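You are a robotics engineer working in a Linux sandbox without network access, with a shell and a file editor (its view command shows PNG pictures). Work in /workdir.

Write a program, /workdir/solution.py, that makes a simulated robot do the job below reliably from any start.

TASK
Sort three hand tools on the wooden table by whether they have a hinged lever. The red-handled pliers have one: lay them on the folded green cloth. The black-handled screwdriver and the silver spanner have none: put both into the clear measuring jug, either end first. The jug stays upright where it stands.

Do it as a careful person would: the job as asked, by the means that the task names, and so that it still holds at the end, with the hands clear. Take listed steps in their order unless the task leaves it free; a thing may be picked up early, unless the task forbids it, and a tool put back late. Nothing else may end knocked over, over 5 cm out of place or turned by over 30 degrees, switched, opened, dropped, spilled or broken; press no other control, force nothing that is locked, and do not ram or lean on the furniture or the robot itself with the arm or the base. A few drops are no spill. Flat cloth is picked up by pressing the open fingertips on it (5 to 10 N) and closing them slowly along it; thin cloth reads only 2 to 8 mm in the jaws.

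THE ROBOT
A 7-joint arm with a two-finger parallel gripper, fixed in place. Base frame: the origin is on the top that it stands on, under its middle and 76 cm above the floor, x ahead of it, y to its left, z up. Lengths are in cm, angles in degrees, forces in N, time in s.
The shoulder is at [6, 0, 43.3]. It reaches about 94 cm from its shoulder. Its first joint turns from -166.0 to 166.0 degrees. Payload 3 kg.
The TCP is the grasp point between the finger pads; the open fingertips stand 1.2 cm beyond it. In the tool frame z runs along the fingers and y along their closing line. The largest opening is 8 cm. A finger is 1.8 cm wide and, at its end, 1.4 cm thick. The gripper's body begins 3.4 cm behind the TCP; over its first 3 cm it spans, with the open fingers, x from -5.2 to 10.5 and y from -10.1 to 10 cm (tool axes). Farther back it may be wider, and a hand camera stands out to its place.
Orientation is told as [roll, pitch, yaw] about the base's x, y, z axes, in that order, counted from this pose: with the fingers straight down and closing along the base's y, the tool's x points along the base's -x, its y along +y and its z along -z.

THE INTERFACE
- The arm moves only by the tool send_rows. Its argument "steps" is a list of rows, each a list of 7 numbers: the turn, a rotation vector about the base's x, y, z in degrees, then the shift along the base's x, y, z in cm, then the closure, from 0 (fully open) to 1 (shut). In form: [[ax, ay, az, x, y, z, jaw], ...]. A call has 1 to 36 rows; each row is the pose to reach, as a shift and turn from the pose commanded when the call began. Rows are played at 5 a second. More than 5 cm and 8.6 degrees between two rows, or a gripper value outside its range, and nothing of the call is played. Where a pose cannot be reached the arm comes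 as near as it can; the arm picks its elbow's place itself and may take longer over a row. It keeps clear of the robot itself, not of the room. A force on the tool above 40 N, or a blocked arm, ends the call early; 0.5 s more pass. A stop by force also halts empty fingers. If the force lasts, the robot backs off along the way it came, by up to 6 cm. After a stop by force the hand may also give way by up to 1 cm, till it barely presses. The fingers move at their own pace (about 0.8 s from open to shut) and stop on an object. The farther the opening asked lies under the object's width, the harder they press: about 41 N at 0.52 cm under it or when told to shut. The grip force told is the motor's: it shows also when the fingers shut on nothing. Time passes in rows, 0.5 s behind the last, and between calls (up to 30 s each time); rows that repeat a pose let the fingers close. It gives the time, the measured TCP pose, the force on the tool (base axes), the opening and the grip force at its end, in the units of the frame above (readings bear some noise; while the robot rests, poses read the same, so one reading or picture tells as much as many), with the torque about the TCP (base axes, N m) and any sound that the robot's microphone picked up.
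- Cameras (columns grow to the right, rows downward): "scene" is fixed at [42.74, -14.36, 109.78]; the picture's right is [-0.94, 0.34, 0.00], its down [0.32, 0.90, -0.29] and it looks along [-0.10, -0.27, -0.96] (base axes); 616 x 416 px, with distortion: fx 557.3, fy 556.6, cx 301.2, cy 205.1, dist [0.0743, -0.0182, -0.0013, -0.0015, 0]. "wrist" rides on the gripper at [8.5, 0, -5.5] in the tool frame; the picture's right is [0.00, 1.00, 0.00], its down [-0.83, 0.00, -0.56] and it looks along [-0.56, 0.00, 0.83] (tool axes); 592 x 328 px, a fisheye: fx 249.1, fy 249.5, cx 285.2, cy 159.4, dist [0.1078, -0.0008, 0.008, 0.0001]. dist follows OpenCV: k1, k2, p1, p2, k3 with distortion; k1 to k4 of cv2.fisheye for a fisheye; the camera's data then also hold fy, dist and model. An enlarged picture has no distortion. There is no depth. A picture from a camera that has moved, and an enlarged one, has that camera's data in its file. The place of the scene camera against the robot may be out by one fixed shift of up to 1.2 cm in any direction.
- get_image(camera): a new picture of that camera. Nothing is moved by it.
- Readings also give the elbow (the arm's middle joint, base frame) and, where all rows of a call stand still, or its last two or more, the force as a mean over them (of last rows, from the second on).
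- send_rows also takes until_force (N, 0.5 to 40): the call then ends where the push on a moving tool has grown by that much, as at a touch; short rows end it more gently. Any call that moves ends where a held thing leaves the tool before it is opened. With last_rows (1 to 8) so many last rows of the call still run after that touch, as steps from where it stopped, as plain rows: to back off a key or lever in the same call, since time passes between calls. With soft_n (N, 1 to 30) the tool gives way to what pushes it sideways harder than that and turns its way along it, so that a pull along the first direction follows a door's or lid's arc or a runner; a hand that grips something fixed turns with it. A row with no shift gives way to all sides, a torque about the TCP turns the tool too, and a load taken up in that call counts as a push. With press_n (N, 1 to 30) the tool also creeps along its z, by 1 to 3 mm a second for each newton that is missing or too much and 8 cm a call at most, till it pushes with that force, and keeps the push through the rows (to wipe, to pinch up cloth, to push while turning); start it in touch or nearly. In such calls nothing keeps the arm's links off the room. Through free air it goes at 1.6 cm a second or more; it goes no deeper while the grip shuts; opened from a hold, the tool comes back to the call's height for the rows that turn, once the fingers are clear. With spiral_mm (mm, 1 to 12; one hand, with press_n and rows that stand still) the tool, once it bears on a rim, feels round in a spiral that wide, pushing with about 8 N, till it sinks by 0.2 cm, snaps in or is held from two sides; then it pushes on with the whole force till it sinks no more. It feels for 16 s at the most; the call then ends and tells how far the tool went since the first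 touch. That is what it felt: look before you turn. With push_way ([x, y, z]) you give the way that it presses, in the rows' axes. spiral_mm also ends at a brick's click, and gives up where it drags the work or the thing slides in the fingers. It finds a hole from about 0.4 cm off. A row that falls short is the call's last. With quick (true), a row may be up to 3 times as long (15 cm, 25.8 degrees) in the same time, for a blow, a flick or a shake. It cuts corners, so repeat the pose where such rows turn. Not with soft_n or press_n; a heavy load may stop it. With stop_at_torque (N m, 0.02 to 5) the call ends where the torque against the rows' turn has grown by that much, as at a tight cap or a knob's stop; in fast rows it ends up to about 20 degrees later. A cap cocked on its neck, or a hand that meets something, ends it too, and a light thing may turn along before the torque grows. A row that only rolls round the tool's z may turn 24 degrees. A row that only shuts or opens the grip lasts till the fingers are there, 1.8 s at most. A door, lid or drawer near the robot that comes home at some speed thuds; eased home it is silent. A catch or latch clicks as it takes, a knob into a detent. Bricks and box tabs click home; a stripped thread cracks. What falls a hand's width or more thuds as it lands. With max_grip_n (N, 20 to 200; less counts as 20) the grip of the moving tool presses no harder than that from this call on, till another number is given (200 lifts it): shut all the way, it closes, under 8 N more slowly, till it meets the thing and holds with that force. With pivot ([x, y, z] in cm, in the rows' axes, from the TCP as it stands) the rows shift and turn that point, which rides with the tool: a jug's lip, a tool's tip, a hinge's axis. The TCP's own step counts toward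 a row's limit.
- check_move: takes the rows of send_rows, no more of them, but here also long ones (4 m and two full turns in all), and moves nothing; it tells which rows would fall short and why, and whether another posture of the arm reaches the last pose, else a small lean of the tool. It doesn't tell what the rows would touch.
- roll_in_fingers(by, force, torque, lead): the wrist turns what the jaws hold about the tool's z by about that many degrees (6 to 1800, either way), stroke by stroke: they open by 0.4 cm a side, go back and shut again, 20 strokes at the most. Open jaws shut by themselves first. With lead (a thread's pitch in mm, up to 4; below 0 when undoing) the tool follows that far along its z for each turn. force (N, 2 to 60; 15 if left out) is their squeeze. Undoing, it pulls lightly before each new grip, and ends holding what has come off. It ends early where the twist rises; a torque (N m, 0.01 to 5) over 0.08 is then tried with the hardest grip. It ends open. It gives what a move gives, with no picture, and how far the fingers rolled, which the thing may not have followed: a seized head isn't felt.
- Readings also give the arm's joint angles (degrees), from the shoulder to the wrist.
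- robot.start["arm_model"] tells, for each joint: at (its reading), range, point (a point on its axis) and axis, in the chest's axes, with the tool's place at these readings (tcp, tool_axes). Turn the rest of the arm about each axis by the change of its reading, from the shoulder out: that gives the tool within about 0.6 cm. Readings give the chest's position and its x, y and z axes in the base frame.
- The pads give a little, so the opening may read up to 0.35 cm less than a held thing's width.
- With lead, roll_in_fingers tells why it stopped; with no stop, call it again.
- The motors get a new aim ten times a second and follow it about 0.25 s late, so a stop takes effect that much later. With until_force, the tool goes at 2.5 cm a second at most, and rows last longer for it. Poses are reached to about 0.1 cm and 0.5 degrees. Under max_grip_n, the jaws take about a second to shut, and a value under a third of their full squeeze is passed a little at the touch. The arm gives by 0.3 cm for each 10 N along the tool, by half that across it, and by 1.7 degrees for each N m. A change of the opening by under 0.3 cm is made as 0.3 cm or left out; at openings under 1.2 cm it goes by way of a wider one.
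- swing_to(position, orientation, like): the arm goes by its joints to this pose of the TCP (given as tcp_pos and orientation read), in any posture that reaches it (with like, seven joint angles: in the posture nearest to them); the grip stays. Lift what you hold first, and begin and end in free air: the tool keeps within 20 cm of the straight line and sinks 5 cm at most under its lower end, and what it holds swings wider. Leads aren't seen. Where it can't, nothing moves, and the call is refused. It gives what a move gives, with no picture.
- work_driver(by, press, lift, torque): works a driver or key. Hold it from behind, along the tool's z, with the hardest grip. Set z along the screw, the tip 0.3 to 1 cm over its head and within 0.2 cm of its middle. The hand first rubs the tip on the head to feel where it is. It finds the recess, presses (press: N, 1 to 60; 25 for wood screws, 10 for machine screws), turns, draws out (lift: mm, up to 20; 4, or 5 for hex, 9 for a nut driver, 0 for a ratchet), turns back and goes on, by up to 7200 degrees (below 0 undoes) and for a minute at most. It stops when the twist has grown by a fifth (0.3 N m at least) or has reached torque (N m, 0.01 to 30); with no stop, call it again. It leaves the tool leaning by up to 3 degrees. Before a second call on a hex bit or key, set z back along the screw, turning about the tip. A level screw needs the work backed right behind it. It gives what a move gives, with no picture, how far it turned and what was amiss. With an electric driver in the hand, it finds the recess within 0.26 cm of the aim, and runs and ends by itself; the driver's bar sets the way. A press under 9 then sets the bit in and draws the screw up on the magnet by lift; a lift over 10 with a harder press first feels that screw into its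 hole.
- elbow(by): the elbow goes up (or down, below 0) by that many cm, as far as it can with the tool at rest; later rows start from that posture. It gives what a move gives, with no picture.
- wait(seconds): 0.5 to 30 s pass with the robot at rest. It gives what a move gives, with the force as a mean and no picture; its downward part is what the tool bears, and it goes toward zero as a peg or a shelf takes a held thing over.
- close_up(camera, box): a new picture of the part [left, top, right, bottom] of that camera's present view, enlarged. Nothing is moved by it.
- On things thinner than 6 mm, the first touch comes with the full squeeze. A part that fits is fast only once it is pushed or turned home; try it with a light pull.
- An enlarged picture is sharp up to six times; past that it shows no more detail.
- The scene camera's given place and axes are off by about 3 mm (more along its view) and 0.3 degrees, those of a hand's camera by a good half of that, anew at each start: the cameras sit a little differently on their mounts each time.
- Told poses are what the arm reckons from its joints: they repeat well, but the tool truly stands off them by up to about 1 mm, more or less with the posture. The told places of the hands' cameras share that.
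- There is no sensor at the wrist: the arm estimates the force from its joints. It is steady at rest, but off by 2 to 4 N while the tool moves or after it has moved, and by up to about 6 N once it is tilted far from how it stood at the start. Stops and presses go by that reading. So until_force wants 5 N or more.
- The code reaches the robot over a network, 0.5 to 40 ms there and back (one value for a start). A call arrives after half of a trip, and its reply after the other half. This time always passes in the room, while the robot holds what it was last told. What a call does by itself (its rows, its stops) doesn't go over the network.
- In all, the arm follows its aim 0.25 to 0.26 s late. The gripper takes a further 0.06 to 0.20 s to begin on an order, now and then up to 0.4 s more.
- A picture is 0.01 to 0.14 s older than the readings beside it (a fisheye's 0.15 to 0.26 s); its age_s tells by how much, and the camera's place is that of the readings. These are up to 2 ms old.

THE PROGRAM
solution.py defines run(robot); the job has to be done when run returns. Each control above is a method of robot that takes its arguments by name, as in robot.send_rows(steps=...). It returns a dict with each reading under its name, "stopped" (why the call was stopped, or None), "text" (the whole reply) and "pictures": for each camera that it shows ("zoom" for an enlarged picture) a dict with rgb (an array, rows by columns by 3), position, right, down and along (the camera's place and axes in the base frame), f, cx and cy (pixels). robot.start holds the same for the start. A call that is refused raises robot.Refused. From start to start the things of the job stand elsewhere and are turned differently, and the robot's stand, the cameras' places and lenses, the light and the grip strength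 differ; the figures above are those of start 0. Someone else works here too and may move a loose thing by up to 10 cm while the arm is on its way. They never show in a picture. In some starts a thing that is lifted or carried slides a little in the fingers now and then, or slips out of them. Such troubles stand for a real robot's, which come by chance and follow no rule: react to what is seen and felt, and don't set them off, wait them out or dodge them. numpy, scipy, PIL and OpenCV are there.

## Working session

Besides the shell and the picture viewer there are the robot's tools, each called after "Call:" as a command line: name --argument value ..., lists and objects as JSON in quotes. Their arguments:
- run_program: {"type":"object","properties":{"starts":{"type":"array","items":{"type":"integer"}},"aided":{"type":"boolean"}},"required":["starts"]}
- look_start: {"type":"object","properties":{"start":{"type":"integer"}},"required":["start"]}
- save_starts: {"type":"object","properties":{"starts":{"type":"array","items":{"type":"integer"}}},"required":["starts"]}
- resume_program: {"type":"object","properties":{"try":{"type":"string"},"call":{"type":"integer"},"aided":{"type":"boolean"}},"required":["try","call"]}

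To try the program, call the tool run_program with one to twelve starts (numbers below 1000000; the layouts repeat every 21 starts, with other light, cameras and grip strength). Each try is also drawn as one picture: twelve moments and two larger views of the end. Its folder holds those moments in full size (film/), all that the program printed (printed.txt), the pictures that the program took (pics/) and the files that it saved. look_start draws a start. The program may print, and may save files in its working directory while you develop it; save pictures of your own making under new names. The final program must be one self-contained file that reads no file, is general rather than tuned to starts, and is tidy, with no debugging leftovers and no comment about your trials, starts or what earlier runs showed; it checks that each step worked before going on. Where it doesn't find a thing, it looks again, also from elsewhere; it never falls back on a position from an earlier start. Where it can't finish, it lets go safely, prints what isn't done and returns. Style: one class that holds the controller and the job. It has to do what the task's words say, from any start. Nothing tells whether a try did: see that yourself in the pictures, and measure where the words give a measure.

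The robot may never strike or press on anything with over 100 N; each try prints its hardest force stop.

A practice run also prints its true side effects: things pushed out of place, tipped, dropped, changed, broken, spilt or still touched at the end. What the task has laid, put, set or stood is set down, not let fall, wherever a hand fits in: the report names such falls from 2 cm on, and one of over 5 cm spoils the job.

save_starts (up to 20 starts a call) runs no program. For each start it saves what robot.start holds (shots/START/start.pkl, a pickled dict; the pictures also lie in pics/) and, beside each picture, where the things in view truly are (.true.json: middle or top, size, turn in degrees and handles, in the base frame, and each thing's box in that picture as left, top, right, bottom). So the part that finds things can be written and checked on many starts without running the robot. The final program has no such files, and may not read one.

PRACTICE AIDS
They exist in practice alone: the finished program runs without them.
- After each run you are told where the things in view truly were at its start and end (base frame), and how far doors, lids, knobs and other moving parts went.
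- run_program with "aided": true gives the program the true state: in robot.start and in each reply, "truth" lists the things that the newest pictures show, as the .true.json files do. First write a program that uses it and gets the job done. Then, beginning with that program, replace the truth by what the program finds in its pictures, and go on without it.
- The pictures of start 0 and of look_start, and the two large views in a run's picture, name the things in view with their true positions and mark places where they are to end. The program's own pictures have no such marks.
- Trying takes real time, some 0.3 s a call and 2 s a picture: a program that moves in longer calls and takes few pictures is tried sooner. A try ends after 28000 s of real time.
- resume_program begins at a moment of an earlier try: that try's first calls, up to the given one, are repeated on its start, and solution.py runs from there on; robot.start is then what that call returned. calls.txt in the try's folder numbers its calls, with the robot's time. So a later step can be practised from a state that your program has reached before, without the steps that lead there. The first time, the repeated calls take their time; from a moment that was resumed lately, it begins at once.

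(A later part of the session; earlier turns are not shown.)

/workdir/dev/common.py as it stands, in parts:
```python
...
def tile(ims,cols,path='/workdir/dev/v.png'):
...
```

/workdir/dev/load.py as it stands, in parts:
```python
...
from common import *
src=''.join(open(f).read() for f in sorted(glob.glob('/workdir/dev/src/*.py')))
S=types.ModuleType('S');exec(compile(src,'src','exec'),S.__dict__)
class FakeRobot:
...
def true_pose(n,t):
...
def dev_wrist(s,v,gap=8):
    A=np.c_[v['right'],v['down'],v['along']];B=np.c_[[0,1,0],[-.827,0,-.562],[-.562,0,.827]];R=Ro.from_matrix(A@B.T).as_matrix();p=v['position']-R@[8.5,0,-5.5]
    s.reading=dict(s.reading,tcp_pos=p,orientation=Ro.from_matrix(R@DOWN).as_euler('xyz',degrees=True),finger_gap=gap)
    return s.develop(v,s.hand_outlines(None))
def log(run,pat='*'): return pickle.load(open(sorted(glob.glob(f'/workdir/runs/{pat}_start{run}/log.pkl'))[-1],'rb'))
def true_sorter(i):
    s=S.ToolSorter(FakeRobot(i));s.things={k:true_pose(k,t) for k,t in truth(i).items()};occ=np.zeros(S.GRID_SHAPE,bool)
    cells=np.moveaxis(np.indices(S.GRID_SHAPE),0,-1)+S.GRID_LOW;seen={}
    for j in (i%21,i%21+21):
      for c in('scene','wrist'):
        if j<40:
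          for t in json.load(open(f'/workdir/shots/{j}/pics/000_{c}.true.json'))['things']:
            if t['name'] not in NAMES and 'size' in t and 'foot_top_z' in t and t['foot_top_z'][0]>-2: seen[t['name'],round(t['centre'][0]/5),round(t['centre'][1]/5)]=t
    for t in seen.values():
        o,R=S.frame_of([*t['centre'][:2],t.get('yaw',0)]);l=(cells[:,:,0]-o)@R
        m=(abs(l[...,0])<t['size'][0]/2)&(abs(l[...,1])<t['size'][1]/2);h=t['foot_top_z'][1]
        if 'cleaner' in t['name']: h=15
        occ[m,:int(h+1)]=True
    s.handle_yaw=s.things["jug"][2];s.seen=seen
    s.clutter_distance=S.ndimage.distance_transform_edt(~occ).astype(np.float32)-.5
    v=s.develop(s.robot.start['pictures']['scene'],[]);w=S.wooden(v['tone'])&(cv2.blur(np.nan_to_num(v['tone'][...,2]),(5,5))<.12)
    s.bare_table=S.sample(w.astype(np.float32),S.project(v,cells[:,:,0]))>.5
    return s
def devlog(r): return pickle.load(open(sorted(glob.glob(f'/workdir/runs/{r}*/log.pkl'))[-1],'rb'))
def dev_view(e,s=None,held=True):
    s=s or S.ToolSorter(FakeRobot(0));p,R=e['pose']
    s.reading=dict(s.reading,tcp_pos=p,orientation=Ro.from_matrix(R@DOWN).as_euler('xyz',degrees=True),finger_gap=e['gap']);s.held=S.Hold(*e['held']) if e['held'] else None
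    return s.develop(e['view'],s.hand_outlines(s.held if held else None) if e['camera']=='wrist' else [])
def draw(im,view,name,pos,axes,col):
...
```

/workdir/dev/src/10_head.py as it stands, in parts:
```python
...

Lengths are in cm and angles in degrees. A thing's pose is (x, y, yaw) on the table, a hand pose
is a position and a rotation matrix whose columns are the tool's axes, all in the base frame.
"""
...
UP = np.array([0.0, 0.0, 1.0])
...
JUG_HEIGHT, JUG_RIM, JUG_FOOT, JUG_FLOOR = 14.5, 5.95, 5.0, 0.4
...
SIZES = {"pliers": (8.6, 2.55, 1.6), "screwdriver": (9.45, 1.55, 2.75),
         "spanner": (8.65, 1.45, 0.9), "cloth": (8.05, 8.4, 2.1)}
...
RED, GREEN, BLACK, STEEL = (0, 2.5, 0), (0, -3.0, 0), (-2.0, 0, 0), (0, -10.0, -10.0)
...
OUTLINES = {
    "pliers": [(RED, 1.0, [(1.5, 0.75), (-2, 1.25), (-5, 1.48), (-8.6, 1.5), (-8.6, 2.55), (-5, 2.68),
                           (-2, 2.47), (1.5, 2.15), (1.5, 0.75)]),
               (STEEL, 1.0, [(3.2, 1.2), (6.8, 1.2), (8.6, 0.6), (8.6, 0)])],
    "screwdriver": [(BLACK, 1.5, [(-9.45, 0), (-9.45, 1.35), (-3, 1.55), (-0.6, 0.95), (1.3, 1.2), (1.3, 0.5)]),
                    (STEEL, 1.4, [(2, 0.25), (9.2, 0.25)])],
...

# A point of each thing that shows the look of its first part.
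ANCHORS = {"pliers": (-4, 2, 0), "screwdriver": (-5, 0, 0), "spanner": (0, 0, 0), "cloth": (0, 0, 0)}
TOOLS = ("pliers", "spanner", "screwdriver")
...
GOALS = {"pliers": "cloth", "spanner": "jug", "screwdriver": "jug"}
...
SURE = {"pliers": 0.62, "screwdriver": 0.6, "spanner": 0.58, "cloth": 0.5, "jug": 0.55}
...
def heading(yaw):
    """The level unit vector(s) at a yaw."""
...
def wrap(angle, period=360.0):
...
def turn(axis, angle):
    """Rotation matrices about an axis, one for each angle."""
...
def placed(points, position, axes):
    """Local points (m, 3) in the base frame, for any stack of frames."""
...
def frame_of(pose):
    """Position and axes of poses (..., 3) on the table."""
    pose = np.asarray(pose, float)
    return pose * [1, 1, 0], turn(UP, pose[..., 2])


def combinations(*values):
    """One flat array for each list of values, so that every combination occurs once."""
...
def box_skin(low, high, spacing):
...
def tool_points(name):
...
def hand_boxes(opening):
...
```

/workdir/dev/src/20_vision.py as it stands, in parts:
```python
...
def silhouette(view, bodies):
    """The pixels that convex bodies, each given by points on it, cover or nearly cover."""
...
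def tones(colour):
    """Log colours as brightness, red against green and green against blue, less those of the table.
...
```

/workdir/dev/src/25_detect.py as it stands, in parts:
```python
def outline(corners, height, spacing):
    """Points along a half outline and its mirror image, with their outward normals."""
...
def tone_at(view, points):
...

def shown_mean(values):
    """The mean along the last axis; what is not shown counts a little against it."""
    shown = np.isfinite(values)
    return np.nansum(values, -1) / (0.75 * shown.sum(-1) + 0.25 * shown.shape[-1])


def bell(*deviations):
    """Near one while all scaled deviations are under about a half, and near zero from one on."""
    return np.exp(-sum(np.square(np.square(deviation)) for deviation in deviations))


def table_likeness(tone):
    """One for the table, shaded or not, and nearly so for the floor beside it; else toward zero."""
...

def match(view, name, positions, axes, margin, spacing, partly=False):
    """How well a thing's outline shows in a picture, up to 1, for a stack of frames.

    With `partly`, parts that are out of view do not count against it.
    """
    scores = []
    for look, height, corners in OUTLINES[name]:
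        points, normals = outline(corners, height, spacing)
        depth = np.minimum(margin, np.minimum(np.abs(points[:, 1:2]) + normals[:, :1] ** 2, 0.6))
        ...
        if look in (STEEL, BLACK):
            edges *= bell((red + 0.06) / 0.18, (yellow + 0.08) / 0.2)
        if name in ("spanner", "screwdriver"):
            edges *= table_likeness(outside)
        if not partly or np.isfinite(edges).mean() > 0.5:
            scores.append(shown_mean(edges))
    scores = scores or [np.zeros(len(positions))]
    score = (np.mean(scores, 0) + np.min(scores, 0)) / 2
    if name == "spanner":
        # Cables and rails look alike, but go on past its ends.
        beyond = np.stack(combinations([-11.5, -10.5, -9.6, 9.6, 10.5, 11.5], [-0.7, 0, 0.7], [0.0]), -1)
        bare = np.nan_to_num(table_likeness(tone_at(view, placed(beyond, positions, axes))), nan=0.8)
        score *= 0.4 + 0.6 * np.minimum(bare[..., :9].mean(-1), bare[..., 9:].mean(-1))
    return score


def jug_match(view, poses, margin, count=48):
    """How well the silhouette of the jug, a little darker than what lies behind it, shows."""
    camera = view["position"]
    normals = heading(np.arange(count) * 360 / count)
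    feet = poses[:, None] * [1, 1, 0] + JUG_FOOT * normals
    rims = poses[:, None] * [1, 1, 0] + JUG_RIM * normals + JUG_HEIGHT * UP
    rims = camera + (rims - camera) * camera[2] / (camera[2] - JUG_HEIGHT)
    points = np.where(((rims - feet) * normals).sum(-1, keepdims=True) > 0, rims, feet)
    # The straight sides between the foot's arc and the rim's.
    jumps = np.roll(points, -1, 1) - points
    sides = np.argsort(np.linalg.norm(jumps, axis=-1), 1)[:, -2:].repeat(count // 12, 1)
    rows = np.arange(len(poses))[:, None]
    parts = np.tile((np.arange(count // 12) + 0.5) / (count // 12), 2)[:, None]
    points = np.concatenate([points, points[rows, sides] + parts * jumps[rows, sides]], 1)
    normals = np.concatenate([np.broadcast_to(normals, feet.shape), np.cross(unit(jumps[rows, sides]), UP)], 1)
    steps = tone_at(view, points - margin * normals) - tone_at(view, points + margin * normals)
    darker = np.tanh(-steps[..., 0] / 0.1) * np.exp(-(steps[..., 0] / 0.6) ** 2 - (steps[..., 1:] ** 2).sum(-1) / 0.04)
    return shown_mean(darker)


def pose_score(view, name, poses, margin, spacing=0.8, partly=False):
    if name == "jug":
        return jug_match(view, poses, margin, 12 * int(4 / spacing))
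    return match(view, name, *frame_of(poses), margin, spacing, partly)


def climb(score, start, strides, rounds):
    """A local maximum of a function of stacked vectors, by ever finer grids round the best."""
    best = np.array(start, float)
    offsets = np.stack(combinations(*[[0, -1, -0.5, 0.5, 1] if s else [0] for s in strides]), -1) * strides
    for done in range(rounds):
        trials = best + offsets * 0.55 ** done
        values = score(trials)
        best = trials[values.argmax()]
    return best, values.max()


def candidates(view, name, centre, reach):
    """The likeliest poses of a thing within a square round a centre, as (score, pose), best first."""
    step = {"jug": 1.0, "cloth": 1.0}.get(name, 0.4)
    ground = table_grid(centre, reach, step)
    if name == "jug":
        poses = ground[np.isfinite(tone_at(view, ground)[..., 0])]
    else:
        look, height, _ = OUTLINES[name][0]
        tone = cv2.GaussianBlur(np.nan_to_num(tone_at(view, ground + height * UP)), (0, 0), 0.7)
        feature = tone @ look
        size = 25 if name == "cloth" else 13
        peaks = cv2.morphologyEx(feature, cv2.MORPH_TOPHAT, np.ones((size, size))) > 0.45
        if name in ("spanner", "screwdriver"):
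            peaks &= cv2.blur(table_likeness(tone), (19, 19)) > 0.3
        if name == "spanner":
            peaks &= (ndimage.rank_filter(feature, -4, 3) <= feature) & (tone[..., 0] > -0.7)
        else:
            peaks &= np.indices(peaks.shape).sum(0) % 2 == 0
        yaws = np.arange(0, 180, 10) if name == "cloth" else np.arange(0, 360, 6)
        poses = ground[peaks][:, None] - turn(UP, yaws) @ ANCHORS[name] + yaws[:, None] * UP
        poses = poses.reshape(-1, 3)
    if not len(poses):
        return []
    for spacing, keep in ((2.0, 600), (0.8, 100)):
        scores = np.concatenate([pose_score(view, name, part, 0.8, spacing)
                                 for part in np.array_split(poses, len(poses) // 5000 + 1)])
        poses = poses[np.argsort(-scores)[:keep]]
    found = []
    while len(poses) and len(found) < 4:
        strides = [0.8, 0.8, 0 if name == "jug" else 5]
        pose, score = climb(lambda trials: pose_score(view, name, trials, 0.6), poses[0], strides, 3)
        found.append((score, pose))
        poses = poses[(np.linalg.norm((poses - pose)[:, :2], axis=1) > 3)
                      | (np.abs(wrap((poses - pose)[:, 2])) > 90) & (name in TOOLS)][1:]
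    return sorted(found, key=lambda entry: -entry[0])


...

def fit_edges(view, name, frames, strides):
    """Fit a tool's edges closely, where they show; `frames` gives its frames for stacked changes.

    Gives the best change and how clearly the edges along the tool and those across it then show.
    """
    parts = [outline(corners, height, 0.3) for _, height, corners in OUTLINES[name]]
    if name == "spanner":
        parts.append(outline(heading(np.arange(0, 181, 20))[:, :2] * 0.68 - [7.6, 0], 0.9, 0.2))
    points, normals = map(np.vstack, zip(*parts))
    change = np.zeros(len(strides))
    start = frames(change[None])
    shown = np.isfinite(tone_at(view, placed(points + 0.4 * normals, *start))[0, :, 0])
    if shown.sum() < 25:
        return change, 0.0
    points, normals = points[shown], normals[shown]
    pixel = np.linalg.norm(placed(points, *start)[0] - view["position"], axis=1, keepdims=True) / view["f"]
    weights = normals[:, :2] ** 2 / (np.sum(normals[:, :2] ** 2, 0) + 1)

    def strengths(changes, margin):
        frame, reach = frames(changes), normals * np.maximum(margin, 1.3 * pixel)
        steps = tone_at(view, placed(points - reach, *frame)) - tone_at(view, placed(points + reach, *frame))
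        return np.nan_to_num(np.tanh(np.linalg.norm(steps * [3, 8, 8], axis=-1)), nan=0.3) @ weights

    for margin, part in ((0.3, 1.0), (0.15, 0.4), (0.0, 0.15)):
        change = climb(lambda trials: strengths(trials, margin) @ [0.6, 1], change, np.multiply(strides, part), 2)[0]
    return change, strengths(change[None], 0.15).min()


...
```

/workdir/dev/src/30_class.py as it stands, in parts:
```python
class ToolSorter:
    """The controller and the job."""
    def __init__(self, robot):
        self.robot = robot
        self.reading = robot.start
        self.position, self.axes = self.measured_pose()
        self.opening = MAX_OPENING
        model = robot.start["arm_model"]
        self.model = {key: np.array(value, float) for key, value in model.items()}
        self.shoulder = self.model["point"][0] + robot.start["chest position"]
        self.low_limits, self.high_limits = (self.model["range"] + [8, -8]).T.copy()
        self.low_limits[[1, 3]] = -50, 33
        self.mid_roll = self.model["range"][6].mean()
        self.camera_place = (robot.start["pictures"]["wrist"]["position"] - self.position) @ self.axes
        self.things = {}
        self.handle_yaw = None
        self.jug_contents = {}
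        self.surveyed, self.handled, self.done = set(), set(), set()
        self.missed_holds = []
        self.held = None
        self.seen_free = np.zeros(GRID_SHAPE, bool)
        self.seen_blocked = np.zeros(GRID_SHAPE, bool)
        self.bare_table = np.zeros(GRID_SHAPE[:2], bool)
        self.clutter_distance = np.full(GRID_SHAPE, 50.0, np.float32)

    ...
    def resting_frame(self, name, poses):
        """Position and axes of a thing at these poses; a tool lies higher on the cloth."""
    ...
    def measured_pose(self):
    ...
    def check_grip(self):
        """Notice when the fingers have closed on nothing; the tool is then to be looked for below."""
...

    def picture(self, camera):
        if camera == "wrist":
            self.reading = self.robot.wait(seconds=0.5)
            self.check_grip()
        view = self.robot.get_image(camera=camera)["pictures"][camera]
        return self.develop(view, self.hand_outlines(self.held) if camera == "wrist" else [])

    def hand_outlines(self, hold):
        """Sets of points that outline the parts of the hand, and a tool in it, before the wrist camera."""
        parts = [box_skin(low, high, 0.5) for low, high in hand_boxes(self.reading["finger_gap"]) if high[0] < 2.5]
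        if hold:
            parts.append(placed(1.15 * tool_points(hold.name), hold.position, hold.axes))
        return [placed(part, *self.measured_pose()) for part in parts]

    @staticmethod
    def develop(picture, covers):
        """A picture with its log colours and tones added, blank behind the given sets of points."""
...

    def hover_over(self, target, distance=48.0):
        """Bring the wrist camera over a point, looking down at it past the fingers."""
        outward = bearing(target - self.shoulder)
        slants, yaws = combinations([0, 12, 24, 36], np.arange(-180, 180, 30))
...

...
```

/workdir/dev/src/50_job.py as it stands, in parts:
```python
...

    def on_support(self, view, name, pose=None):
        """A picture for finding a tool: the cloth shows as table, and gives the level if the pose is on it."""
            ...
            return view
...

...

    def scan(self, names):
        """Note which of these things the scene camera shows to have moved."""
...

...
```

```bash
cd /workdir/dev; cp -r src src_v2; python3 - <<'E'
import re
def sub(f,a,b,n=1):
    s=open(f).read();assert s.count(a)>=1,(f,a);open(f,'w').write(s.replace(a,b) if n==0 else s.replace(a,b,n))
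H='src/10_head.py';D='src/25_detect.py'
sub(H,'''# A point of each thing that shows''','''# Where the pliers' hinge is; their halves may lie spread by an angle about it.
HINGE = 4.6
# A point of each thing that shows''')
sub(H,'''    """Position and axes of poses (..., 3) on the table."""
    pose = np.asarray(pose, float)
    return pose * [1, 1, 0], turn(UP, pose[..., 2])
''','''    """Position and axes of poses on the table."""
    pose = np.asarray(pose, float)
    return pose[..., :3] * [1, 1, 0], turn(UP, pose[..., 2])


def spread_out(points, spreads):
    """Points (m, 3) of the shut pliers, for each angle by which they are spread."""
    sideways = np.sign(points[:, 1:2]) * np.abs(points[:, :1] - HINGE) * [0, 1, 0]
    return points + np.tan(np.radians(spreads) / 2)[..., None, None] * sideways
''')
sub(H,'''A thing's pose is (x, y, yaw) on the table, a hand pose
is a position''','''A thing's pose is (x, y, yaw) on the table, a hand pose
is a position''')
s=open(D).read()
a=s.index('def shown_mean');b=s.index('def bell')
s=s[:a]+'''def shown_mean(values, leniency=0.75):
    """The mean along the last axis; what is not shown counts a little against it."""
    shown = np.isfinite(values)
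    return np.nansum(values, -1) / (leniency * shown.sum(-1) + (1 - leniency) * shown.shape[-1])


'''+s[b:]
a=s.index('def match(');b=s.index('    if name == "spanner":\n        # Cables')
s=s[:a]+'''def match(view, name, positions, axes, margin, spacing, partly=False, spreads=0.0):
    """How well a thing's outline shows in a picture, up to 1, for a stack of frames.

    With `partly`, what is hidden or out of view hardly counts against it.
    """
    parts = []
    for look, height, corners in OUTLINES[name]:
        points, normals = outline(corners, height, spacing)
        depth = np.minimum(margin, np.minimum(np.abs(points[:, 1:2]) + normals[:, :1] ** 2, 0.6))
        points = spread_out(points, spreads)
        inside = tone_at(view, placed(points - depth * normals, positions, axes))
        outside = tone_at(view, placed(points + margin * normals, positions, axes))
        light, red, yellow = np.moveaxis(inside, -1, 0)
        contrast = (inside - outside) @ np.float32(look)
        if look == STEEL:
            contrast = (contrast + 1.5 * np.abs(light - outside[..., 0])) * bell(np.minimum(light, 0) / 0.7)
        edges = np.tanh(contrast)
        if look in (STEEL, BLACK):
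            edges *= bell((red + 0.06) / 0.18, (yellow + 0.08) / 0.2)
        if name in ("spanner", "screwdriver"):
            edges *= table_likeness(outside)
        parts.append(edges)
    if partly:
        return shown_mean(np.concatenate(parts, -1), 0.92)
    scores = [shown_mean(edges) for edges in parts]
    score = (np.mean(scores, 0) + np.min(scores, 0)) / 2
'''+s[b:]
s=s.replace('def jug_match(view, poses, margin, count=48):','def jug_match(view, centres, margin, count, partly):')
s=s.replace('''    feet = poses[:, None] * [1, 1, 0] + JUG_FOOT * normals
    rims = poses[:, None] * [1, 1, 0] + JUG_RIM''','''    feet = centres[:, None] + JUG_FOOT * normals
    rims = centres[:, None] + JUG_RIM''').replace('rows = np.arange(len(poses))[:, None]','rows = np.arange(len(centres))[:, None]')
s=s.replace('    return shown_mean(darker)','    return shown_mean(darker, 0.92 if partly else 0.75)')
a=s.index('def pose_score');b=s.index('def climb')
s=s[:a]+'''def pose_score(view, name, poses, margin, spacing=0.8, partly=False):
    """How well a thing shows at poses to which the pliers' spread is added as a fourth number."""
    positions, axes = frame_of(poses)
    if name == "jug":
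        return jug_match(view, positions, margin, 12 * int(4 / spacing), partly)
    return match(view, name, positions, axes, margin, spacing, partly, np.abs(poses[:, 3]))


'''+s[b:]
s=s.replace('''def candidates(view''','''def polish(view, name, pose, margin, partly=False):
    """The best pose of a thing close by a given one, and its score."""
    strides = [0.8, 0.8, 5 * (name != "jug"), 4 * (name == "pliers")]
    return climb(lambda poses: pose_score(view, name, poses, margin, partly=partly), pose, strides, 3)


def candidates(view''')
s=s.replace('''        poses = ground[np.isfinite(tone_at(view, ground)[..., 0])]
''','''        poses = ground[np.isfinite(tone_at(view, ground)[..., 0])] @ np.eye(3, 4)
''')
s=s.replace('''        yaws = np.arange(0, 180, 10) if name == "cloth" else np.arange(0, 360, 6)
        poses = ground[peaks][:, None] - turn(UP, yaws) @ ANCHORS[name] + yaws[:, None] * UP
        poses = poses.reshape(-1, 3)
''','''        yaws, spreads = combinations(np.arange(0, 180, 10) if name == "cloth" else np.arange(0, 360, 6),
                                     [0, 11, 22] if name == "pliers" else [0])
        anchors = placed(spread_out(np.array([ANCHORS[name]]), spreads), np.zeros(3), turn(UP, yaws))[:, 0]
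        poses = ground[peaks][:, None] @ np.eye(3, 4) + np.column_stack([-anchors[:, :2], yaws, spreads])
        poses = poses.reshape(-1, 4)
''')
s=s.replace('''        strides = [0.8, 0.8, 0 if name == "jug" else 5]
        pose, score = climb(lambda trials: pose_score(view, name, trials, 0.6), poses[0], strides, 3)
''','''        pose, score = polish(view, name, poses[0], 0.6)
''')
a=s.index('def fit_edges')
s=s[:a]+'''def fit_edges(view, name, pose):
    """A tool's pose fitted closely to the edges that show, and how clearly they then do."""
    parts = [outline(corners, height, 0.3) for _, height, corners in OUTLINES[name]]
    if name == "spanner":
        parts.append(outline(heading(np.arange(0, 181, 20))[:, :2] * 0.68 - [7.6, 0], 0.9, 0.2))
    points, normals = map(np.vstack, zip(*parts))
    points = spread_out(points, abs(pose[3]))
    shown = np.isfinite(tone_at(view, placed(points + 0.4 * normals, *frame_of(pose)))[:, 0])
    if shown.sum() < 25:
        return pose, 0.0
    points, normals = points[shown], normals[shown]
    pixel = np.linalg.norm(placed(points, *frame_of(pose)) - view["position"], axis=1, keepdims=True) / view["f"]
    # The few edges across the tool count as much as the many along it.
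    weights = normals[:, :2] ** 2 / (np.sum(normals[:, :2] ** 2, 0) + 1)

    def strengths(poses, margin):
        frames, reach = frame_of(poses), normals * np.maximum(margin, 1.3 * pixel)
        steps = tone_at(view, placed(points - reach, *frames)) - tone_at(view, placed(points + reach, *frames))
        return np.nan_to_num(np.tanh(np.linalg.norm(steps * [3, 8, 8], axis=-1)), nan=0.3) @ weights

    for margin, stride in ((0.3, 0.6), (0.15, 0.24), (0.0, 0.09)):
        pose = climb(lambda poses: strengths(poses, margin) @ [0.6, 1], pose, stride * np.array([1, 1, 5, 0]), 2)[0]
    return pose, strengths(pose[None], 0.15).min()


def sharpen(view, name, pose):
    """A thing's pose on the table made exact."""
    if name in ("jug", "cloth"):
        return climb(lambda poses: pose_score(view, name, poses, 0.4, 0.4, partly=True), pose,
                     [0.4, 0.4, 2 * (name == "cloth"), 0], 3)[0]
    ways_round = (pose, pose + [0, 0, 180, 0]) if name == "spanner" else (pose,)
    return max((fit_edges(view, name, start) for start in ways_round), key=lambda fit: fit[1])[0]


def is_near(pose, other, distance, angle=np.inf):
    return (other is not None and np.linalg.norm(pose[:2] - other[:2]) < distance
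            and abs(wrap(pose[2] - other[2])) < angle)


def tool_parts(name):
    """Points on each convex part of a tool."""
    return [np.vstack([outline(corners, height, 0.5)[0] for height in (0, SIZES[name][2])])
            for _, _, corners in OUTLINES[name]]
'''
open(D,'w').write(s)
sub('src/30_class.py','''            parts.append(placed(1.15 * tool_points(hold.name), hold.position, hold.axes))''','''            parts += [placed(part, hold.position, hold.axes) for part in tool_parts(hold.name)]''')
E
cat t_det.py t_detw.py t_show.py; grep -n "def tile" -A12 common.py
```

```text
from load import *
import time,warnings;warnings.simplefilter('ignore')
np.set_printoptions(precision=2,suppress=True,linewidth=200)
def ok(n,p,t,tol=2.2):
    return np.linalg.norm((p-t)[:2])<tol and (n=='jug' or abs(S.wrap(p[2]-t[2],90 if n=='cloth' else 360))<10)
for n in sys.argv[1:]:
    R=[];t0=time.time();bad=[]
    for i in range(40):
        s=S.ToolSorter(FakeRobot(i));v=s.develop(s.robot.start['pictures']['scene'],'scene');t=true_pose(n,truth(i)[n])
        F=S.candidates(v,n,np.array([50,0.]),90)
        a=max([c for c,p in F if ok(n,p,t)],default=0);b=[(c,p) for c,p in F if not ok(n,p,t)]
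        far=max([c for c,p in b if np.linalg.norm((p-t)[:2])>4],default=0)
        R.append((a,far))
        if not ok(n,F[0][1],t): bad.append(f"{i}: {a:.2f} {F[0][0]:.2f} {F[0][1].round()} d{(F[0][1]-t).round()}")
    R=np.array(R);print(n,'true',np.sort(R[:,0])[[0,1,2,5,20]],'false',np.sort(R[:,1])[[20,-5,-2,-1]],'t',(time.time()-t0)/40);print(bad[:12])
from load import *
import time,warnings;warnings.simplefilter('ignore')
np.set_printoptions(precision=2,suppress=True,linewidth=200)
for n in sys.argv[1:]:
  for run in (2,4,15,20):
    L=log(run);s=S.ToolSorter(FakeRobot(run));t=true_pose(n,L['T'][n]);out=f'{n[:4]} {run:2d} '
    for v in L[n]:
        v=dev_wrist(s,v);F=S.candidates(v,n,t,22);d=F[0][1]-t;d[2]=S.wrap(d[2],90 if n=='cloth' else 360)*(n!='jug')
        out+=f'| {F[0][0]:.2f} {F[1][0] if len(F)>1 else 0:.2f} {d.round(1)}'
    print(out)
from load import *
ims=[]
for a in sys.argv[1:]:
    r,ids=a.split(':');L=devlog(r)
    for k in map(int,ids.split(',')):
        e=L[k];im=e['view']['rgb'].copy();v=dev_view(e)
        m=np.isnan(v['tone'][...,0]).astype(np.uint8);cv2.drawContours(im,cv2.findContours(m,cv2.RETR_LIST,cv2.CHAIN_APPROX_NONE)[0],-1,(255,0,255),1)
        if e['held']:
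            p,R=e['pose'];h=e['held'];draw(im,e['view'],h[0],p+R@h[1],R@h[2],(0,255,0))
        for n,q in e['things'].items():
            if n!='jug': draw(im,e['view'],n,*S.frame_of(q),(255,255,0))
            else:
                for r_,z in((5,0),(5.95,14.5)):
                    for p in S.project(e['view'],q*[1,1,0]+r_*S.heading(np.arange(0,360,6))+z*S.UP): cv2.circle(im,(int(p[0]),int(p[1])),0,(255,255,0),-1)
        cv2.putText(im,f'{r} #{k}',(4,14),0,.5,(255,255,0));ims.append(im)
tile(ims,min(3,len(ims)))
37:def tile(ims,cols,path='/workdir/dev/v.png'):
38-    h=max(i.shape[0] for i in ims);w=max(i.shape[1] for i in ims);rows=-(-len(ims)//cols)
39-    m=np.zeros((h*rows,w*cols,3),np.uint8)
40-    for k,i in enumerate(ims):
41-        if i.ndim==2:i=np.dstack([i]*3)
42-        m[k//cols*h:k//cols*h+i.shape[0],k%cols*w:k%cols*w+i.shape[1]]=i
43-    cv2.imwrite(path,m[...,::-1])
44-def pic(e): return list(e['pictures'].values())[0]
```

```bash
cd /workdir/dev; python3 - <<'E'
def sub(f,a,b,n=1):
    s=open(f).read();assert s.count(a)>=1,(f,a);open(f,'w').write(s.replace(a,b) if n==0 else s.replace(a,b,n))
def between(f,a,b,new):
    s=open(f).read();i=s.index(a);j=s.index(b,i) if b else len(s);open(f,'w').write(s[:i]+new+s[j:])
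C='src/30_class.py';J='src/50_job.py'
between(C,'    def picture(self','    def hover_over','''    def picture(self, camera):
        if camera == "wrist":
            self.reading = self.robot.wait(seconds=0.5)
            self.check_grip()
        return self.develop(self.robot.get_image(camera=camera)["pictures"][camera], camera == "wrist")

    def develop(self, picture, on_wrist):
        """A picture with its log colours and tones added, blank where it shows the hand."""
        colour = cv2.GaussianBlur(np.log(picture["rgb"].astype(np.float32) + 12), (0, 0), 0.6)
        if on_wrist:
            parts = [placed(box_skin(low, high, 0.5), *self.measured_pose())
                     for low, high in hand_boxes(self.reading["finger_gap"]) if high[0] < 2.5]
            colour[silhouette(picture, parts)] = np.nan
        return dict(picture, colour=colour, tone=tones(colour))

''')
sub(C,'''        self.handle_yaw = None
        self.jug_contents''','''        self.handle_yaw = None
        self.spread = 0.0
        self.jug_contents''')
between(J,'    def on_support','    def scan(','''    def prepared(self, view, name, pose=None):
        """A picture made ready for finding a thing: blank where it shows another in the hand.

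        For a tool the cloth shows as table, and gives the level if the pose is on it.
        """
        tone, level = view["tone"].copy(), 0.0
        if name in TOOLS and "cloth" in self.things:
            cloth = silhouette(view, [placed(1.1 * tool_points("cloth"), *frame_of(self.things["cloth"]))])
            tone[cloth & (tone @ GREEN > 0.5)] = 0.0
            level = 0.0 if pose is None else self.resting_frame(name, pose)[0][2]
        if self.held and self.held.name != name:
            parts = [placed(part, self.held.position, self.held.axes) for part in tool_parts(self.held.name)]
            tone[silhouette(view, [placed(part, *self.measured_pose()) for part in parts])] = np.nan
        return dict(view, tone=tone, position=view["position"] - level * UP)

    def settle(self, name, view, pose):
        """The score and the exact pose of a thing that a picture shows near a pose, at least in part."""
        view = self.prepared(view, name, pose)
        pose, score = polish(view, name, pose, 0.5, partly=True)
        return score, sharpen(view, name, pose)

    def spot(self, name, view, centre, reach, doubt=0.0):
        """Look for a thing round a centre in a picture, and note its pose if it shows well."""
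        found = candidates(self.prepared(view, name), name, centre, reach)
        if not found or found[0][0] < SURE[name] + doubt:
            return False
        self.note(name, self.settle(name, view, found[0][1])[1])
        return True

    def confirm(self, name, view):
        """Whether a near picture shows a thing about where it was; its pose is then made exact."""
        score, pose = self.settle(name, view, np.append(self.things[name], self.spread * (name == "pliers")))
        if score < SURE[name] - 0.12 or not is_near(pose, self.things[name], 1.5, 8):
            return False
        self.note(name, pose)
        return True

    def note(self, name, pose):
        if name == "jug" and not is_near(pose, self.things.get(name), 2.0):
            self.handle_yaw = None
        if name == "pliers":
            self.spread = abs(pose[3])
        self.things[name] = pose[:3]

''')
s=open('load.py').read()
s=s.replace("s.develop(v,s.hand_outlines(None))","s.develop(v,True)").replace("['scene'],[])","['scene'],False)").replace("s.develop(e['view'],s.hand_outlines(s.held if held else None) if e['camera']=='wrist' else [])","s.develop(e['view'],e['camera']=='wrist')")
open('load.py','w').write(s)
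sub('t_det.py',"['scene'],'scene')","['scene'],False)");sub('t_det.py','F=S.candidates(v,n,np.array([50,0.]),90)','F=[(c,p[:3]) for c,p in S.candidates(v,n,np.array([50,0.]),90)]')
sub('t_show.py',"v=dev_view(e)\n","s=S.ToolSorter(FakeRobot(0));v=s.prepared(dev_view(e,s),'jug')\n")
E
python3 t_det.py pliers cloth jug; cat > t_conf.py <<'E'
from load import *
import warnings;warnings.simplefilter('ignore')
np.set_printoptions(suppress=True,precision=2,linewidth=200)
rng=np.random.default_rng(0)
for r in sys.argv[1:]:
  L=devlog(r);cnt={}
  for i,e in enumerate(L):
    if e['camera']!='wrist' or e['stack'][-1] not in('approach','take','lay_on_cloth','stand_in_jug'): continue
    s=S.ToolSorter(FakeRobot(0));v=dev_view(e,s);s.things=dict(e['things'])
    if e['held']: n=S.GOALS[e['held'][0]]
    else: n=min([t for t in S.TOOLS if t in s.things],key=lambda t:np.linalg.norm((s.things[t]-e['pose'][0])[:2]))
    cnt[n]=cnt.get(n,0)+1
    if cnt[n]>4: continue
    p=np.append(s.things[n],0);sc,q=s.settle(n,v,p)
    t=true_pose(n,e['T'][n]) if n in e['T'] else q[:3]*np.nan;d=q[:3]-t;d[2]=S.wrap(d[2],90 if n=='cloth' else 360)*(n!='jug')
    fs=[]
    for k in range(12):
        pp=p+np.r_[S.heading(k*30.)[:2]*rng.uniform(3,9),rng.uniform(-40,40)*(k%2),0];a,b=s.settle(n,v,pp)
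        if S.is_near(b,pp,1.5,8): fs.append(a)
    print(r,i,n,round(sc,2),d,q[3].round(1),'false',np.sort(fs)[-2:])
E
python3 t_conf.py 014_start13 014_start9 014_start0 011_start13 011_start9 010_start19
```

```text
pliers true [0.64 0.82 0.84 0.87 0.9 ] false [0.41 0.53 0.54 0.56] t 1.133981454372406
[]
cloth true [0.48 0.59 0.65 0.8  0.83] false [0.44 0.5  0.52 0.53] t 0.10868975520133972
[]
jug true [0.58 0.61 0.65 0.7  0.78] false [0.5  0.56 0.62 0.65] t 0.1736367642879486
[]
014_start13 17 pliers 0.91 [0.15 0.12 0.24] -3.4 false [0.04]
014_start13 18 cloth 0.66 [ 0.09  0.5  -0.33] 0.0 false [0.09 0.47]
014_start13 39 spanner 0.74 [ 0.01 -0.03 -0.55] 0.0 false []
014_start13 40 jug 0.51 [0.29 0.02 0.  ] 0.0 false [0.25 0.26]
014_start13 81 pliers 0.95 [ 0.08 -0.05 -0.21] 0.0 false [0.27 0.27]
014_start13 82 cloth 0.59 [-0.08  0.45 -1.99] 0.0 false [0.19 0.34]
014_start13 95 pliers 0.95 [ 0.03 -0.01  0.32] 0.0 false [0.27 0.27]
014_start13 96 cloth 0.72 [ 0.18  0.18 -0.17] 0.0 false [0.04]
014_start13 109 pliers 0.95 [0.01 0.08 0.28] 0.0 false [0.42]
014_start13 110 cloth 0.73 [ 0.21  0.17 -0.22] 0.0 false [0.22 0.42]
014_start9 17 pliers 0.95 [-0.06 -0.08  0.15] 0.0 false [0.25 0.32]
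014_start9 18 cloth 0.71 [-0.16 -0.   -4.38] 0.0 false [0.08 0.27]
014_start9 55 spanner 0.79 [-0.03 -0.05 -0.12] 0.0 false [0.33 0.63]
014_start9 56 jug 0.54 [-0.42 -0.36  0.  ] 0.0 false [0.2  0.22]
014_start9 67 spanner 0.8 [ 1.6  -0.57  0.04] 0.0 false [0.21]
014_start9 68 jug 0.47 [-0.45 -0.38  0.  ] 0.0 false [0.19 0.33]
014_start9 76 spanner 0.88 [ 0.07 -0.05 -0.21] 0.0 false [0.12 0.15]
014_start9 81 spanner 0.87 [0.04 0.02 0.22] 0.0 false [0.09]
014_start9 82 jug 0.47 [-0.4  -0.35  0.  ] 0.0 false [0.25 0.29]
014_start9 100 jug 0.68 [-0.3  -0.12  0.  ] 0.0 false [0.2  0.21]
014_start0 17 pliers 0.92 [-0.26  0.06  0.33] 0.0 false [0.07 0.29]
011_start13 17 pliers 0.93 [ 0.06 -0.12  0.65] 0.0 false [0.24 0.25]
011_start13 19 cloth 0.6 [0.25 0.09 2.9 ] 0.0 false [0.38 0.39]
011_start13 21 spanner 0.45 [ 0.14 -0.21 -0.03] 0.0 false [0.37 0.4 ]
011_start13 26 spanner 0.75 [ 0.01 -0.03 -0.97] 0.0 false [0.54]
011_start13 28 jug 0.0 [-0.15  0.14  0.  ] 0.0 false [0.   0.14]
011_start13 30 pliers 0.0 [  15.     20.49 -135.71] -0.6 false [0.01 0.09]
011_start13 32 screwdriver 0.94 [-0.04 -0.07  0.65] 0.0 false [0.05 0.06]
011_start13 34 jug 0.0 [-0.15  0.14  0.  ] 0.0 false [0.   0.14]
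011_start13 36 pliers 0.06 [  13.3    23.28 -121.14] -1.0 false [0.04 0.08]
011_start9 17 pliers 0.95 [-0.04 -0.09  0.14] 0.2 false [0.34 0.53]
011_start9 19 cloth 0.72 [-0.07  0.05 -4.03] 0.0 false [0.05 0.31]
011_start9 21 spanner 0.79 [ 0.03 -0.04 -0.09] 0.0 false [0.15 0.28]
011_start9 23 jug 0.74 [-0.28 -0.04  0.  ] 0.0 false [0.27 0.27]
010_start19 17 pliers 0.94 [-0.27 -0.07  0.62] 0.0 false [0.2]
010_start19 18 pliers 0.92 [-0.24 -0.03  0.47] -0.6 false [0.44 0.58]
010_start19 20 cloth 0.77 [-0.22  0.19  0.85] 0.0 false [0.12 0.3 ]
010_start19 22 spanner 0.78 [-0.17 -0.01  0.54] 0.0 false [0.1  0.15]
010_start19 23 spanner 0.85 [ 1.19 -0.85 -0.02] 0.0 false [0.07]
010_start19 28 screwdriver 0.66 [-0.35  0.23  1.07] 0.0 false [0.04 0.04]
010_start19 33 spanner 0.78 [-0.04 -0.07  0.19] 0.0 false [0.12 0.18]
010_start19 34 spanner 0.86 [ 1.28 -0.88  0.09] 0.0 false [0.14 0.15]
```

```bash
cd /workdir/dev; cat > ed.py <<'E'
def sub(f,a,b,n=1):
    s=open(f).read();assert s.count(a)>=1,(f,a);open(f,'w').write(s.replace(a,b) if n==0 else s.replace(a,b,n))
def between(f,a,b,new):
    s=open(f).read();i=s.index(a);j=s.index(b,i) if b else len(s);open(f,'w').write(s[:i]+new+s[j:])
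H,V,D,C,P,J=['/workdir/dev/src/'+f for f in('10_head.py','20_vision.py','25_detect.py','30_class.py','40_plan.py','50_job.py')]
E
python3 - <<'E'
from ed import *
sub(D,'''        return shown_mean(np.concatenate(parts, -1), 0.92)
''','''        whole = shown_mean(np.concatenate(parts, -1), 0.92)
        scores = [np.where(np.isfinite(edges).mean(-1) > 0.4, shown_mean(edges, 0.92), whole) for edges in parts]
        return (whole + np.min(scores, 0)) / 2
''')
sub(D,'''    ways_round = (pose, pose + [0, 0, 180, 0]) if name == "spanner" else (pose,)
    return max((fit_edges(view, name, start) for start in ways_round), key=lambda fit: fit[1])[0]
''','''    # The spanner's two ends look much alike, and its shank says little about its place along it.
    changes = itertools.product((0, -1.2, 1.2), (0, 180)) if name == "spanner" else [(0, 0)]
    starts = [pose + [*along * heading(pose[2])[:2], yaw, 0] for along, yaw in changes]
    return max((fit_edges(view, name, start) for start in starts), key=lambda fit: fit[1])[0]
''')
E
python3 t_conf.py 014_start13 014_start9 011_start13 011_start9 010_start19 010_start13 010_start9| grep -v "cloth\|jug"
cat > t_sp.py <<'E'
from load import *
import warnings;warnings.simplefilter('ignore')
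np.set_printoptions(suppress=True,precision=2,linewidth=200)
L=devlog('014_start0')
for i,e in enumerate(L[:32]):
    if i<17 or 'pliers' not in e['T']: continue
    s=S.ToolSorter(FakeRobot(0));v=dev_view(e,s);t=true_pose('pliers',e['T']['pliers'])
    F=S.candidates(v,'pliers',t,25);print(i,e['camera'],round(F[0][0],2),F[0][1],s.settle('pliers',v,F[0][1]),t)
E
python3 t_sp.py
```

```text
014_start13 17 pliers 0.9 [0.15 0.12 0.24] -3.4 false []
014_start13 39 spanner 0.67 [ 0.01 -0.05 -0.6 ] 0.0 false [0.58]
014_start13 81 pliers 0.95 [ 0.08 -0.05 -0.21] 0.0 false [0.16 0.25]
014_start13 95 pliers 0.94 [ 0.03 -0.01  0.32] 0.0 false [0.14 0.29]
014_start13 109 pliers 0.94 [0.01 0.08 0.28] 0.0 false [0.38]
014_start9 17 pliers 0.95 [-0.06 -0.09  0.18] 0.0 false [0.28 0.29]
014_start9 55 spanner 0.72 [-0.04 -0.03 -0.02] 0.0 false [0.54]
014_start9 67 spanner 0.76 [ 1.59 -0.57 -0.06] 0.0 false [0.15 0.16]
014_start9 76 spanner 0.85 [ 0.06 -0.04 -0.31] 0.0 false [0.1  0.12]
014_start9 81 spanner 0.84 [0.1  0.01 0.74] 0.0 false [0.09]
011_start13 17 pliers 0.92 [ 0.05 -0.11  0.57] 0.0 false []
011_start13 21 spanner 0.38 [ 0.18 -0.04 -0.3 ] 0.0 false []
011_start13 26 spanner 0.68 [  -0.79   -1.53 -177.85] 0.0 false [0.11]
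011_start13 30 pliers 0.0 [  15.     20.49 -135.71] -0.6 false [0.06 0.08]
011_start13 32 screwdriver 0.93 [-0.04 -0.07  0.65] 0.0 false [0.04 0.04]
011_start13 36 pliers 0.06 [  13.3    23.28 -121.14] -1.0 false [0.02 0.06]
011_start9 17 pliers 0.95 [-0.04 -0.09  0.05] 0.2 false [0.16 0.3 ]
011_start9 21 spanner 0.72 [ 0.03 -0.04 -0.09] 0.0 false [0.06 0.12]
010_start19 17 pliers 0.94 [-0.27 -0.05  0.62] 0.0 false [0.38 0.41]
010_start19 18 pliers 0.91 [-0.24 -0.03  0.47] -0.6 false [0.29 0.48]
010_start19 22 spanner 0.71 [-0.17  0.    0.63] 0.0 false [0.12 0.13]
010_start19 23 spanner 0.82 [ 1.35 -0.92 -1.58] 0.0 false []
010_start19 28 screwdriver 0.64 [-0.2   0.02  0.32] 0.0 false [0.03 0.03]
010_start19 33 spanner 0.7 [-0.16  0.01  0.59] 0.0 false [0.14 0.14]
010_start19 34 spanner 0.81 [ 1.28 -0.86 -1.47] 0.0 false []
010_start13 17 pliers 0.92 [ 0.07 -0.1   0.44] 0.0 false [0.28 0.3 ]
010_start13 18 pliers 0.93 [ 0.07 -0.15  0.47] 0.0 false [0.33]
010_start13 22 spanner 0.69 [-0.03 -0.01 -0.5 ] 0.0 false []
010_start13 23 spanner 0.74 [-0.03 -0.03 -0.29] 0.0 false [0.68]
010_start13 28 spanner 0.69 [ 0.   -0.01 -0.77] 0.0 false [0.09]
010_start13 29 spanner 0.74 [-0.02 -0.01 -0.3 ] 0.0 false [0.09 0.63]
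010_start9 17 pliers 0.95 [-0.08 -0.07  0.25] 0.0 false [0.09 0.15]
010_start9 18 pliers 0.92 [-0.09 -0.06  0.28] 0.0 false []
010_start9 22 spanner 0.74 [-0.03 -0.04 -0.02] 0.0 false [0.17 0.57]
010_start9 23 spanner 0.8 [-0.03  0.05  0.76] 0.0 false [0.42 0.42]
010_start9 28 spanner 0.71 [ 0.02 -0.03  0.02] 0.0 false [0.4  0.52]
010_start9 29 spanner 0.8 [-0.04 -0.06 -0.1 ] 0.0 false [0.37 0.78]
17 wrist 0.9 [ 30.17 -41.88 349.12   0.  ] (np.float64(0.9162421991767956), array([ 30.07, -42.15, 349.25,   0.  ])) [ 30.35 -42.21 -11.  ]
18 scene 0.27 [ 26.96 -31.7  300.37  24.8 ] (np.float64(0.24693237285356265), array([ 26.97, -31.06, 301.34,  22.  ])) [ 26.28 -35.22 -77.  ]
19 wrist 0.91 [ 26.32 -35.3  278.74   9.  ] (np.float64(0.8848679161249535), array([ 26.3 , -35.18, 278.5 ,   9.  ])) [ 26.28 -35.22 -77.  ]
20 scene 0.76 [ 26.89 -35.29 277.74  12.1 ] (np.float64(0.773246649149302), array([ 26.86, -35.2 , 277.6 ,  10.1 ])) [ 26.28 -35.22 -77.  ]
21 wrist 0.91 [ 26.31 -35.29 278.5    9.  ] (np.float64(0.8861130770410429), array([ 26.26, -35.18, 278.15,   9.  ])) [ 26.28 -35.22 -77.  ]
22 scene 0.92 [ 26.89 -35.01 277.74   9.  ] (np.float64(0.9010537832780965), array([ 26.82, -34.85, 277.95,   9.  ])) [ 26.28 -35.22 -77.  ]
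23 scene 0.92 [ 26.89 -35.01 277.74   9.  ] (np.float64(0.8981199753362223), array([ 26.82, -34.84, 278.13,   9.  ])) [ 26.28 -35.22 -77.  ]
24 wrist 0.9 [ 26.24 -35.24 278.74   9.61] (np.float64(0.876196802606787), array([ 26.29, -35.03, 278.64,   9.  ])) [ 26.28 -35.22 -77.  ]
25 wrist 0.91 [ 26.36 -35.39 277.88   9.  ] (np.float64(0.889408020915434), array([ 26.36, -35.37, 277.39,   9.  ])) [ 26.28 -35.22 -77.  ]Traceback (most recent call last):
  File "/workdir/dev/t_sp.py", line 8, in <module>
    F=S.candidates(v,'pliers',t,25);print(i,e['camera'],round(F[0][0],2),F[0][1],s.settle('pliers',v,F[0][1]),t)
                                                              ~^^^
IndexError: list index out of range
```

```bash
cd /workdir/dev; cat > t_v.py <<'E'
from load import *
import warnings;warnings.simplefilter('ignore')
np.set_printoptions(suppress=True,precision=2,linewidth=200)
ims=[]
for r,i in (('014_start9',67),('010_start19',23),('011_start13',26),('011_start13',21)):
    e=devlog(r)[i];s=S.ToolSorter(FakeRobot(0));v=dev_view(e,s);s.things=dict(e['things']);n='spanner'
    p=np.append(s.things[n],0);t=np.append(true_pose(n,e['T'][n]),0);print('prior',p-t,'polish',S.polish(v,n,p,.5,True)[0]-t)
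    for a in(0,-1.2,1.2):
        for y in(0,180):
            q,st=S.fit_edges(v,n,t+[*a*S.heading(t[2])[:2],y,0]);print('   ',a,y,q-t,round(st,2))
    im=e['view']['rgb'].copy();draw(im,v,n,*S.frame_of(s.settle(n,v,p)[1]),(255,0,0));draw(im,v,n,*S.frame_of(t),(0,255,0));ims.append(im)
tile(ims,2)
E
python3 t_v.py
```

```text
prior [  0.24  -0.15 359.24   0.  ] polish [  0.42  -0.15 358.11   0.  ]
    0 0 [-0.02  0.07 -0.18  0.  ] 0.54
    0 180 [ -1.17   0.54 180.59   0.  ] 0.47
    -1.2 0 [ 0.02  0.05 -0.15  0.  ] 0.55
    -1.2 180 [ -1.2    0.58 179.59   0.  ] 0.49
    1.2 0 [ 1.58 -0.58 -0.12  0.  ] 0.56
    1.2 180 [  0.02   0.15 183.11   0.  ] 0.46
prior [ -0.19  -0.09 359.24   0.  ] polish [  1.18  -0.84 359.24   0.  ]
    0 0 [-0.04 -0.05 -0.25  0.  ] 0.7
    0 180 [ -0.01  -0.05 176.13   0.  ] 0.43
    -1.2 0 [-0.03 -0.07 -0.2   0.  ] 0.65
    -1.2 180 [ -0.78   0.13 181.44   0.  ] 0.35
    1.2 0 [ 0.95 -0.73 -0.22  0.  ] 0.66
    1.2 180 [ -0.06  -0.26 181.85   0.  ] 0.31
prior [-0.07  0.33  0.5   0.  ] polish [0.05 0.35 1.26 0.  ]
    0 0 [ 0.01 -0.02 -0.84  0.  ] 0.55
    0 180 [  0.16  -0.73 180.87   0.  ] 0.43
    -1.2 0 [ 0.   -0.02 -0.8   0.  ] 0.55
    -1.2 180 [ -0.81  -1.54 182.18   0.  ] 0.56
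    1.2 0 [ 0.01 -0.03 -0.95  0.  ] 0.55
    1.2 180 [ -0.15  -0.27 182.64   0.  ] 0.41
prior [  0.14  -0.17 177.78   0.  ] polish [ -0.26  -0.29 182.02   0.  ]
    0 0 [ 0.2  -0.04 -0.27  0.  ] 0.65
    0 180 [  0.56  -0.33 180.83   0.  ] 0.44
    -1.2 0 [ 0.18 -0.03 -0.22  0.  ] 0.65
    -1.2 180 [ -0.83  -1.74 181.7    0.  ] 0.47
    1.2 0 [ 0.19 -0.02 -0.22  0.  ] 0.65
    1.2 180 [  0.2   -0.15 176.63   0.  ] 0.43
```

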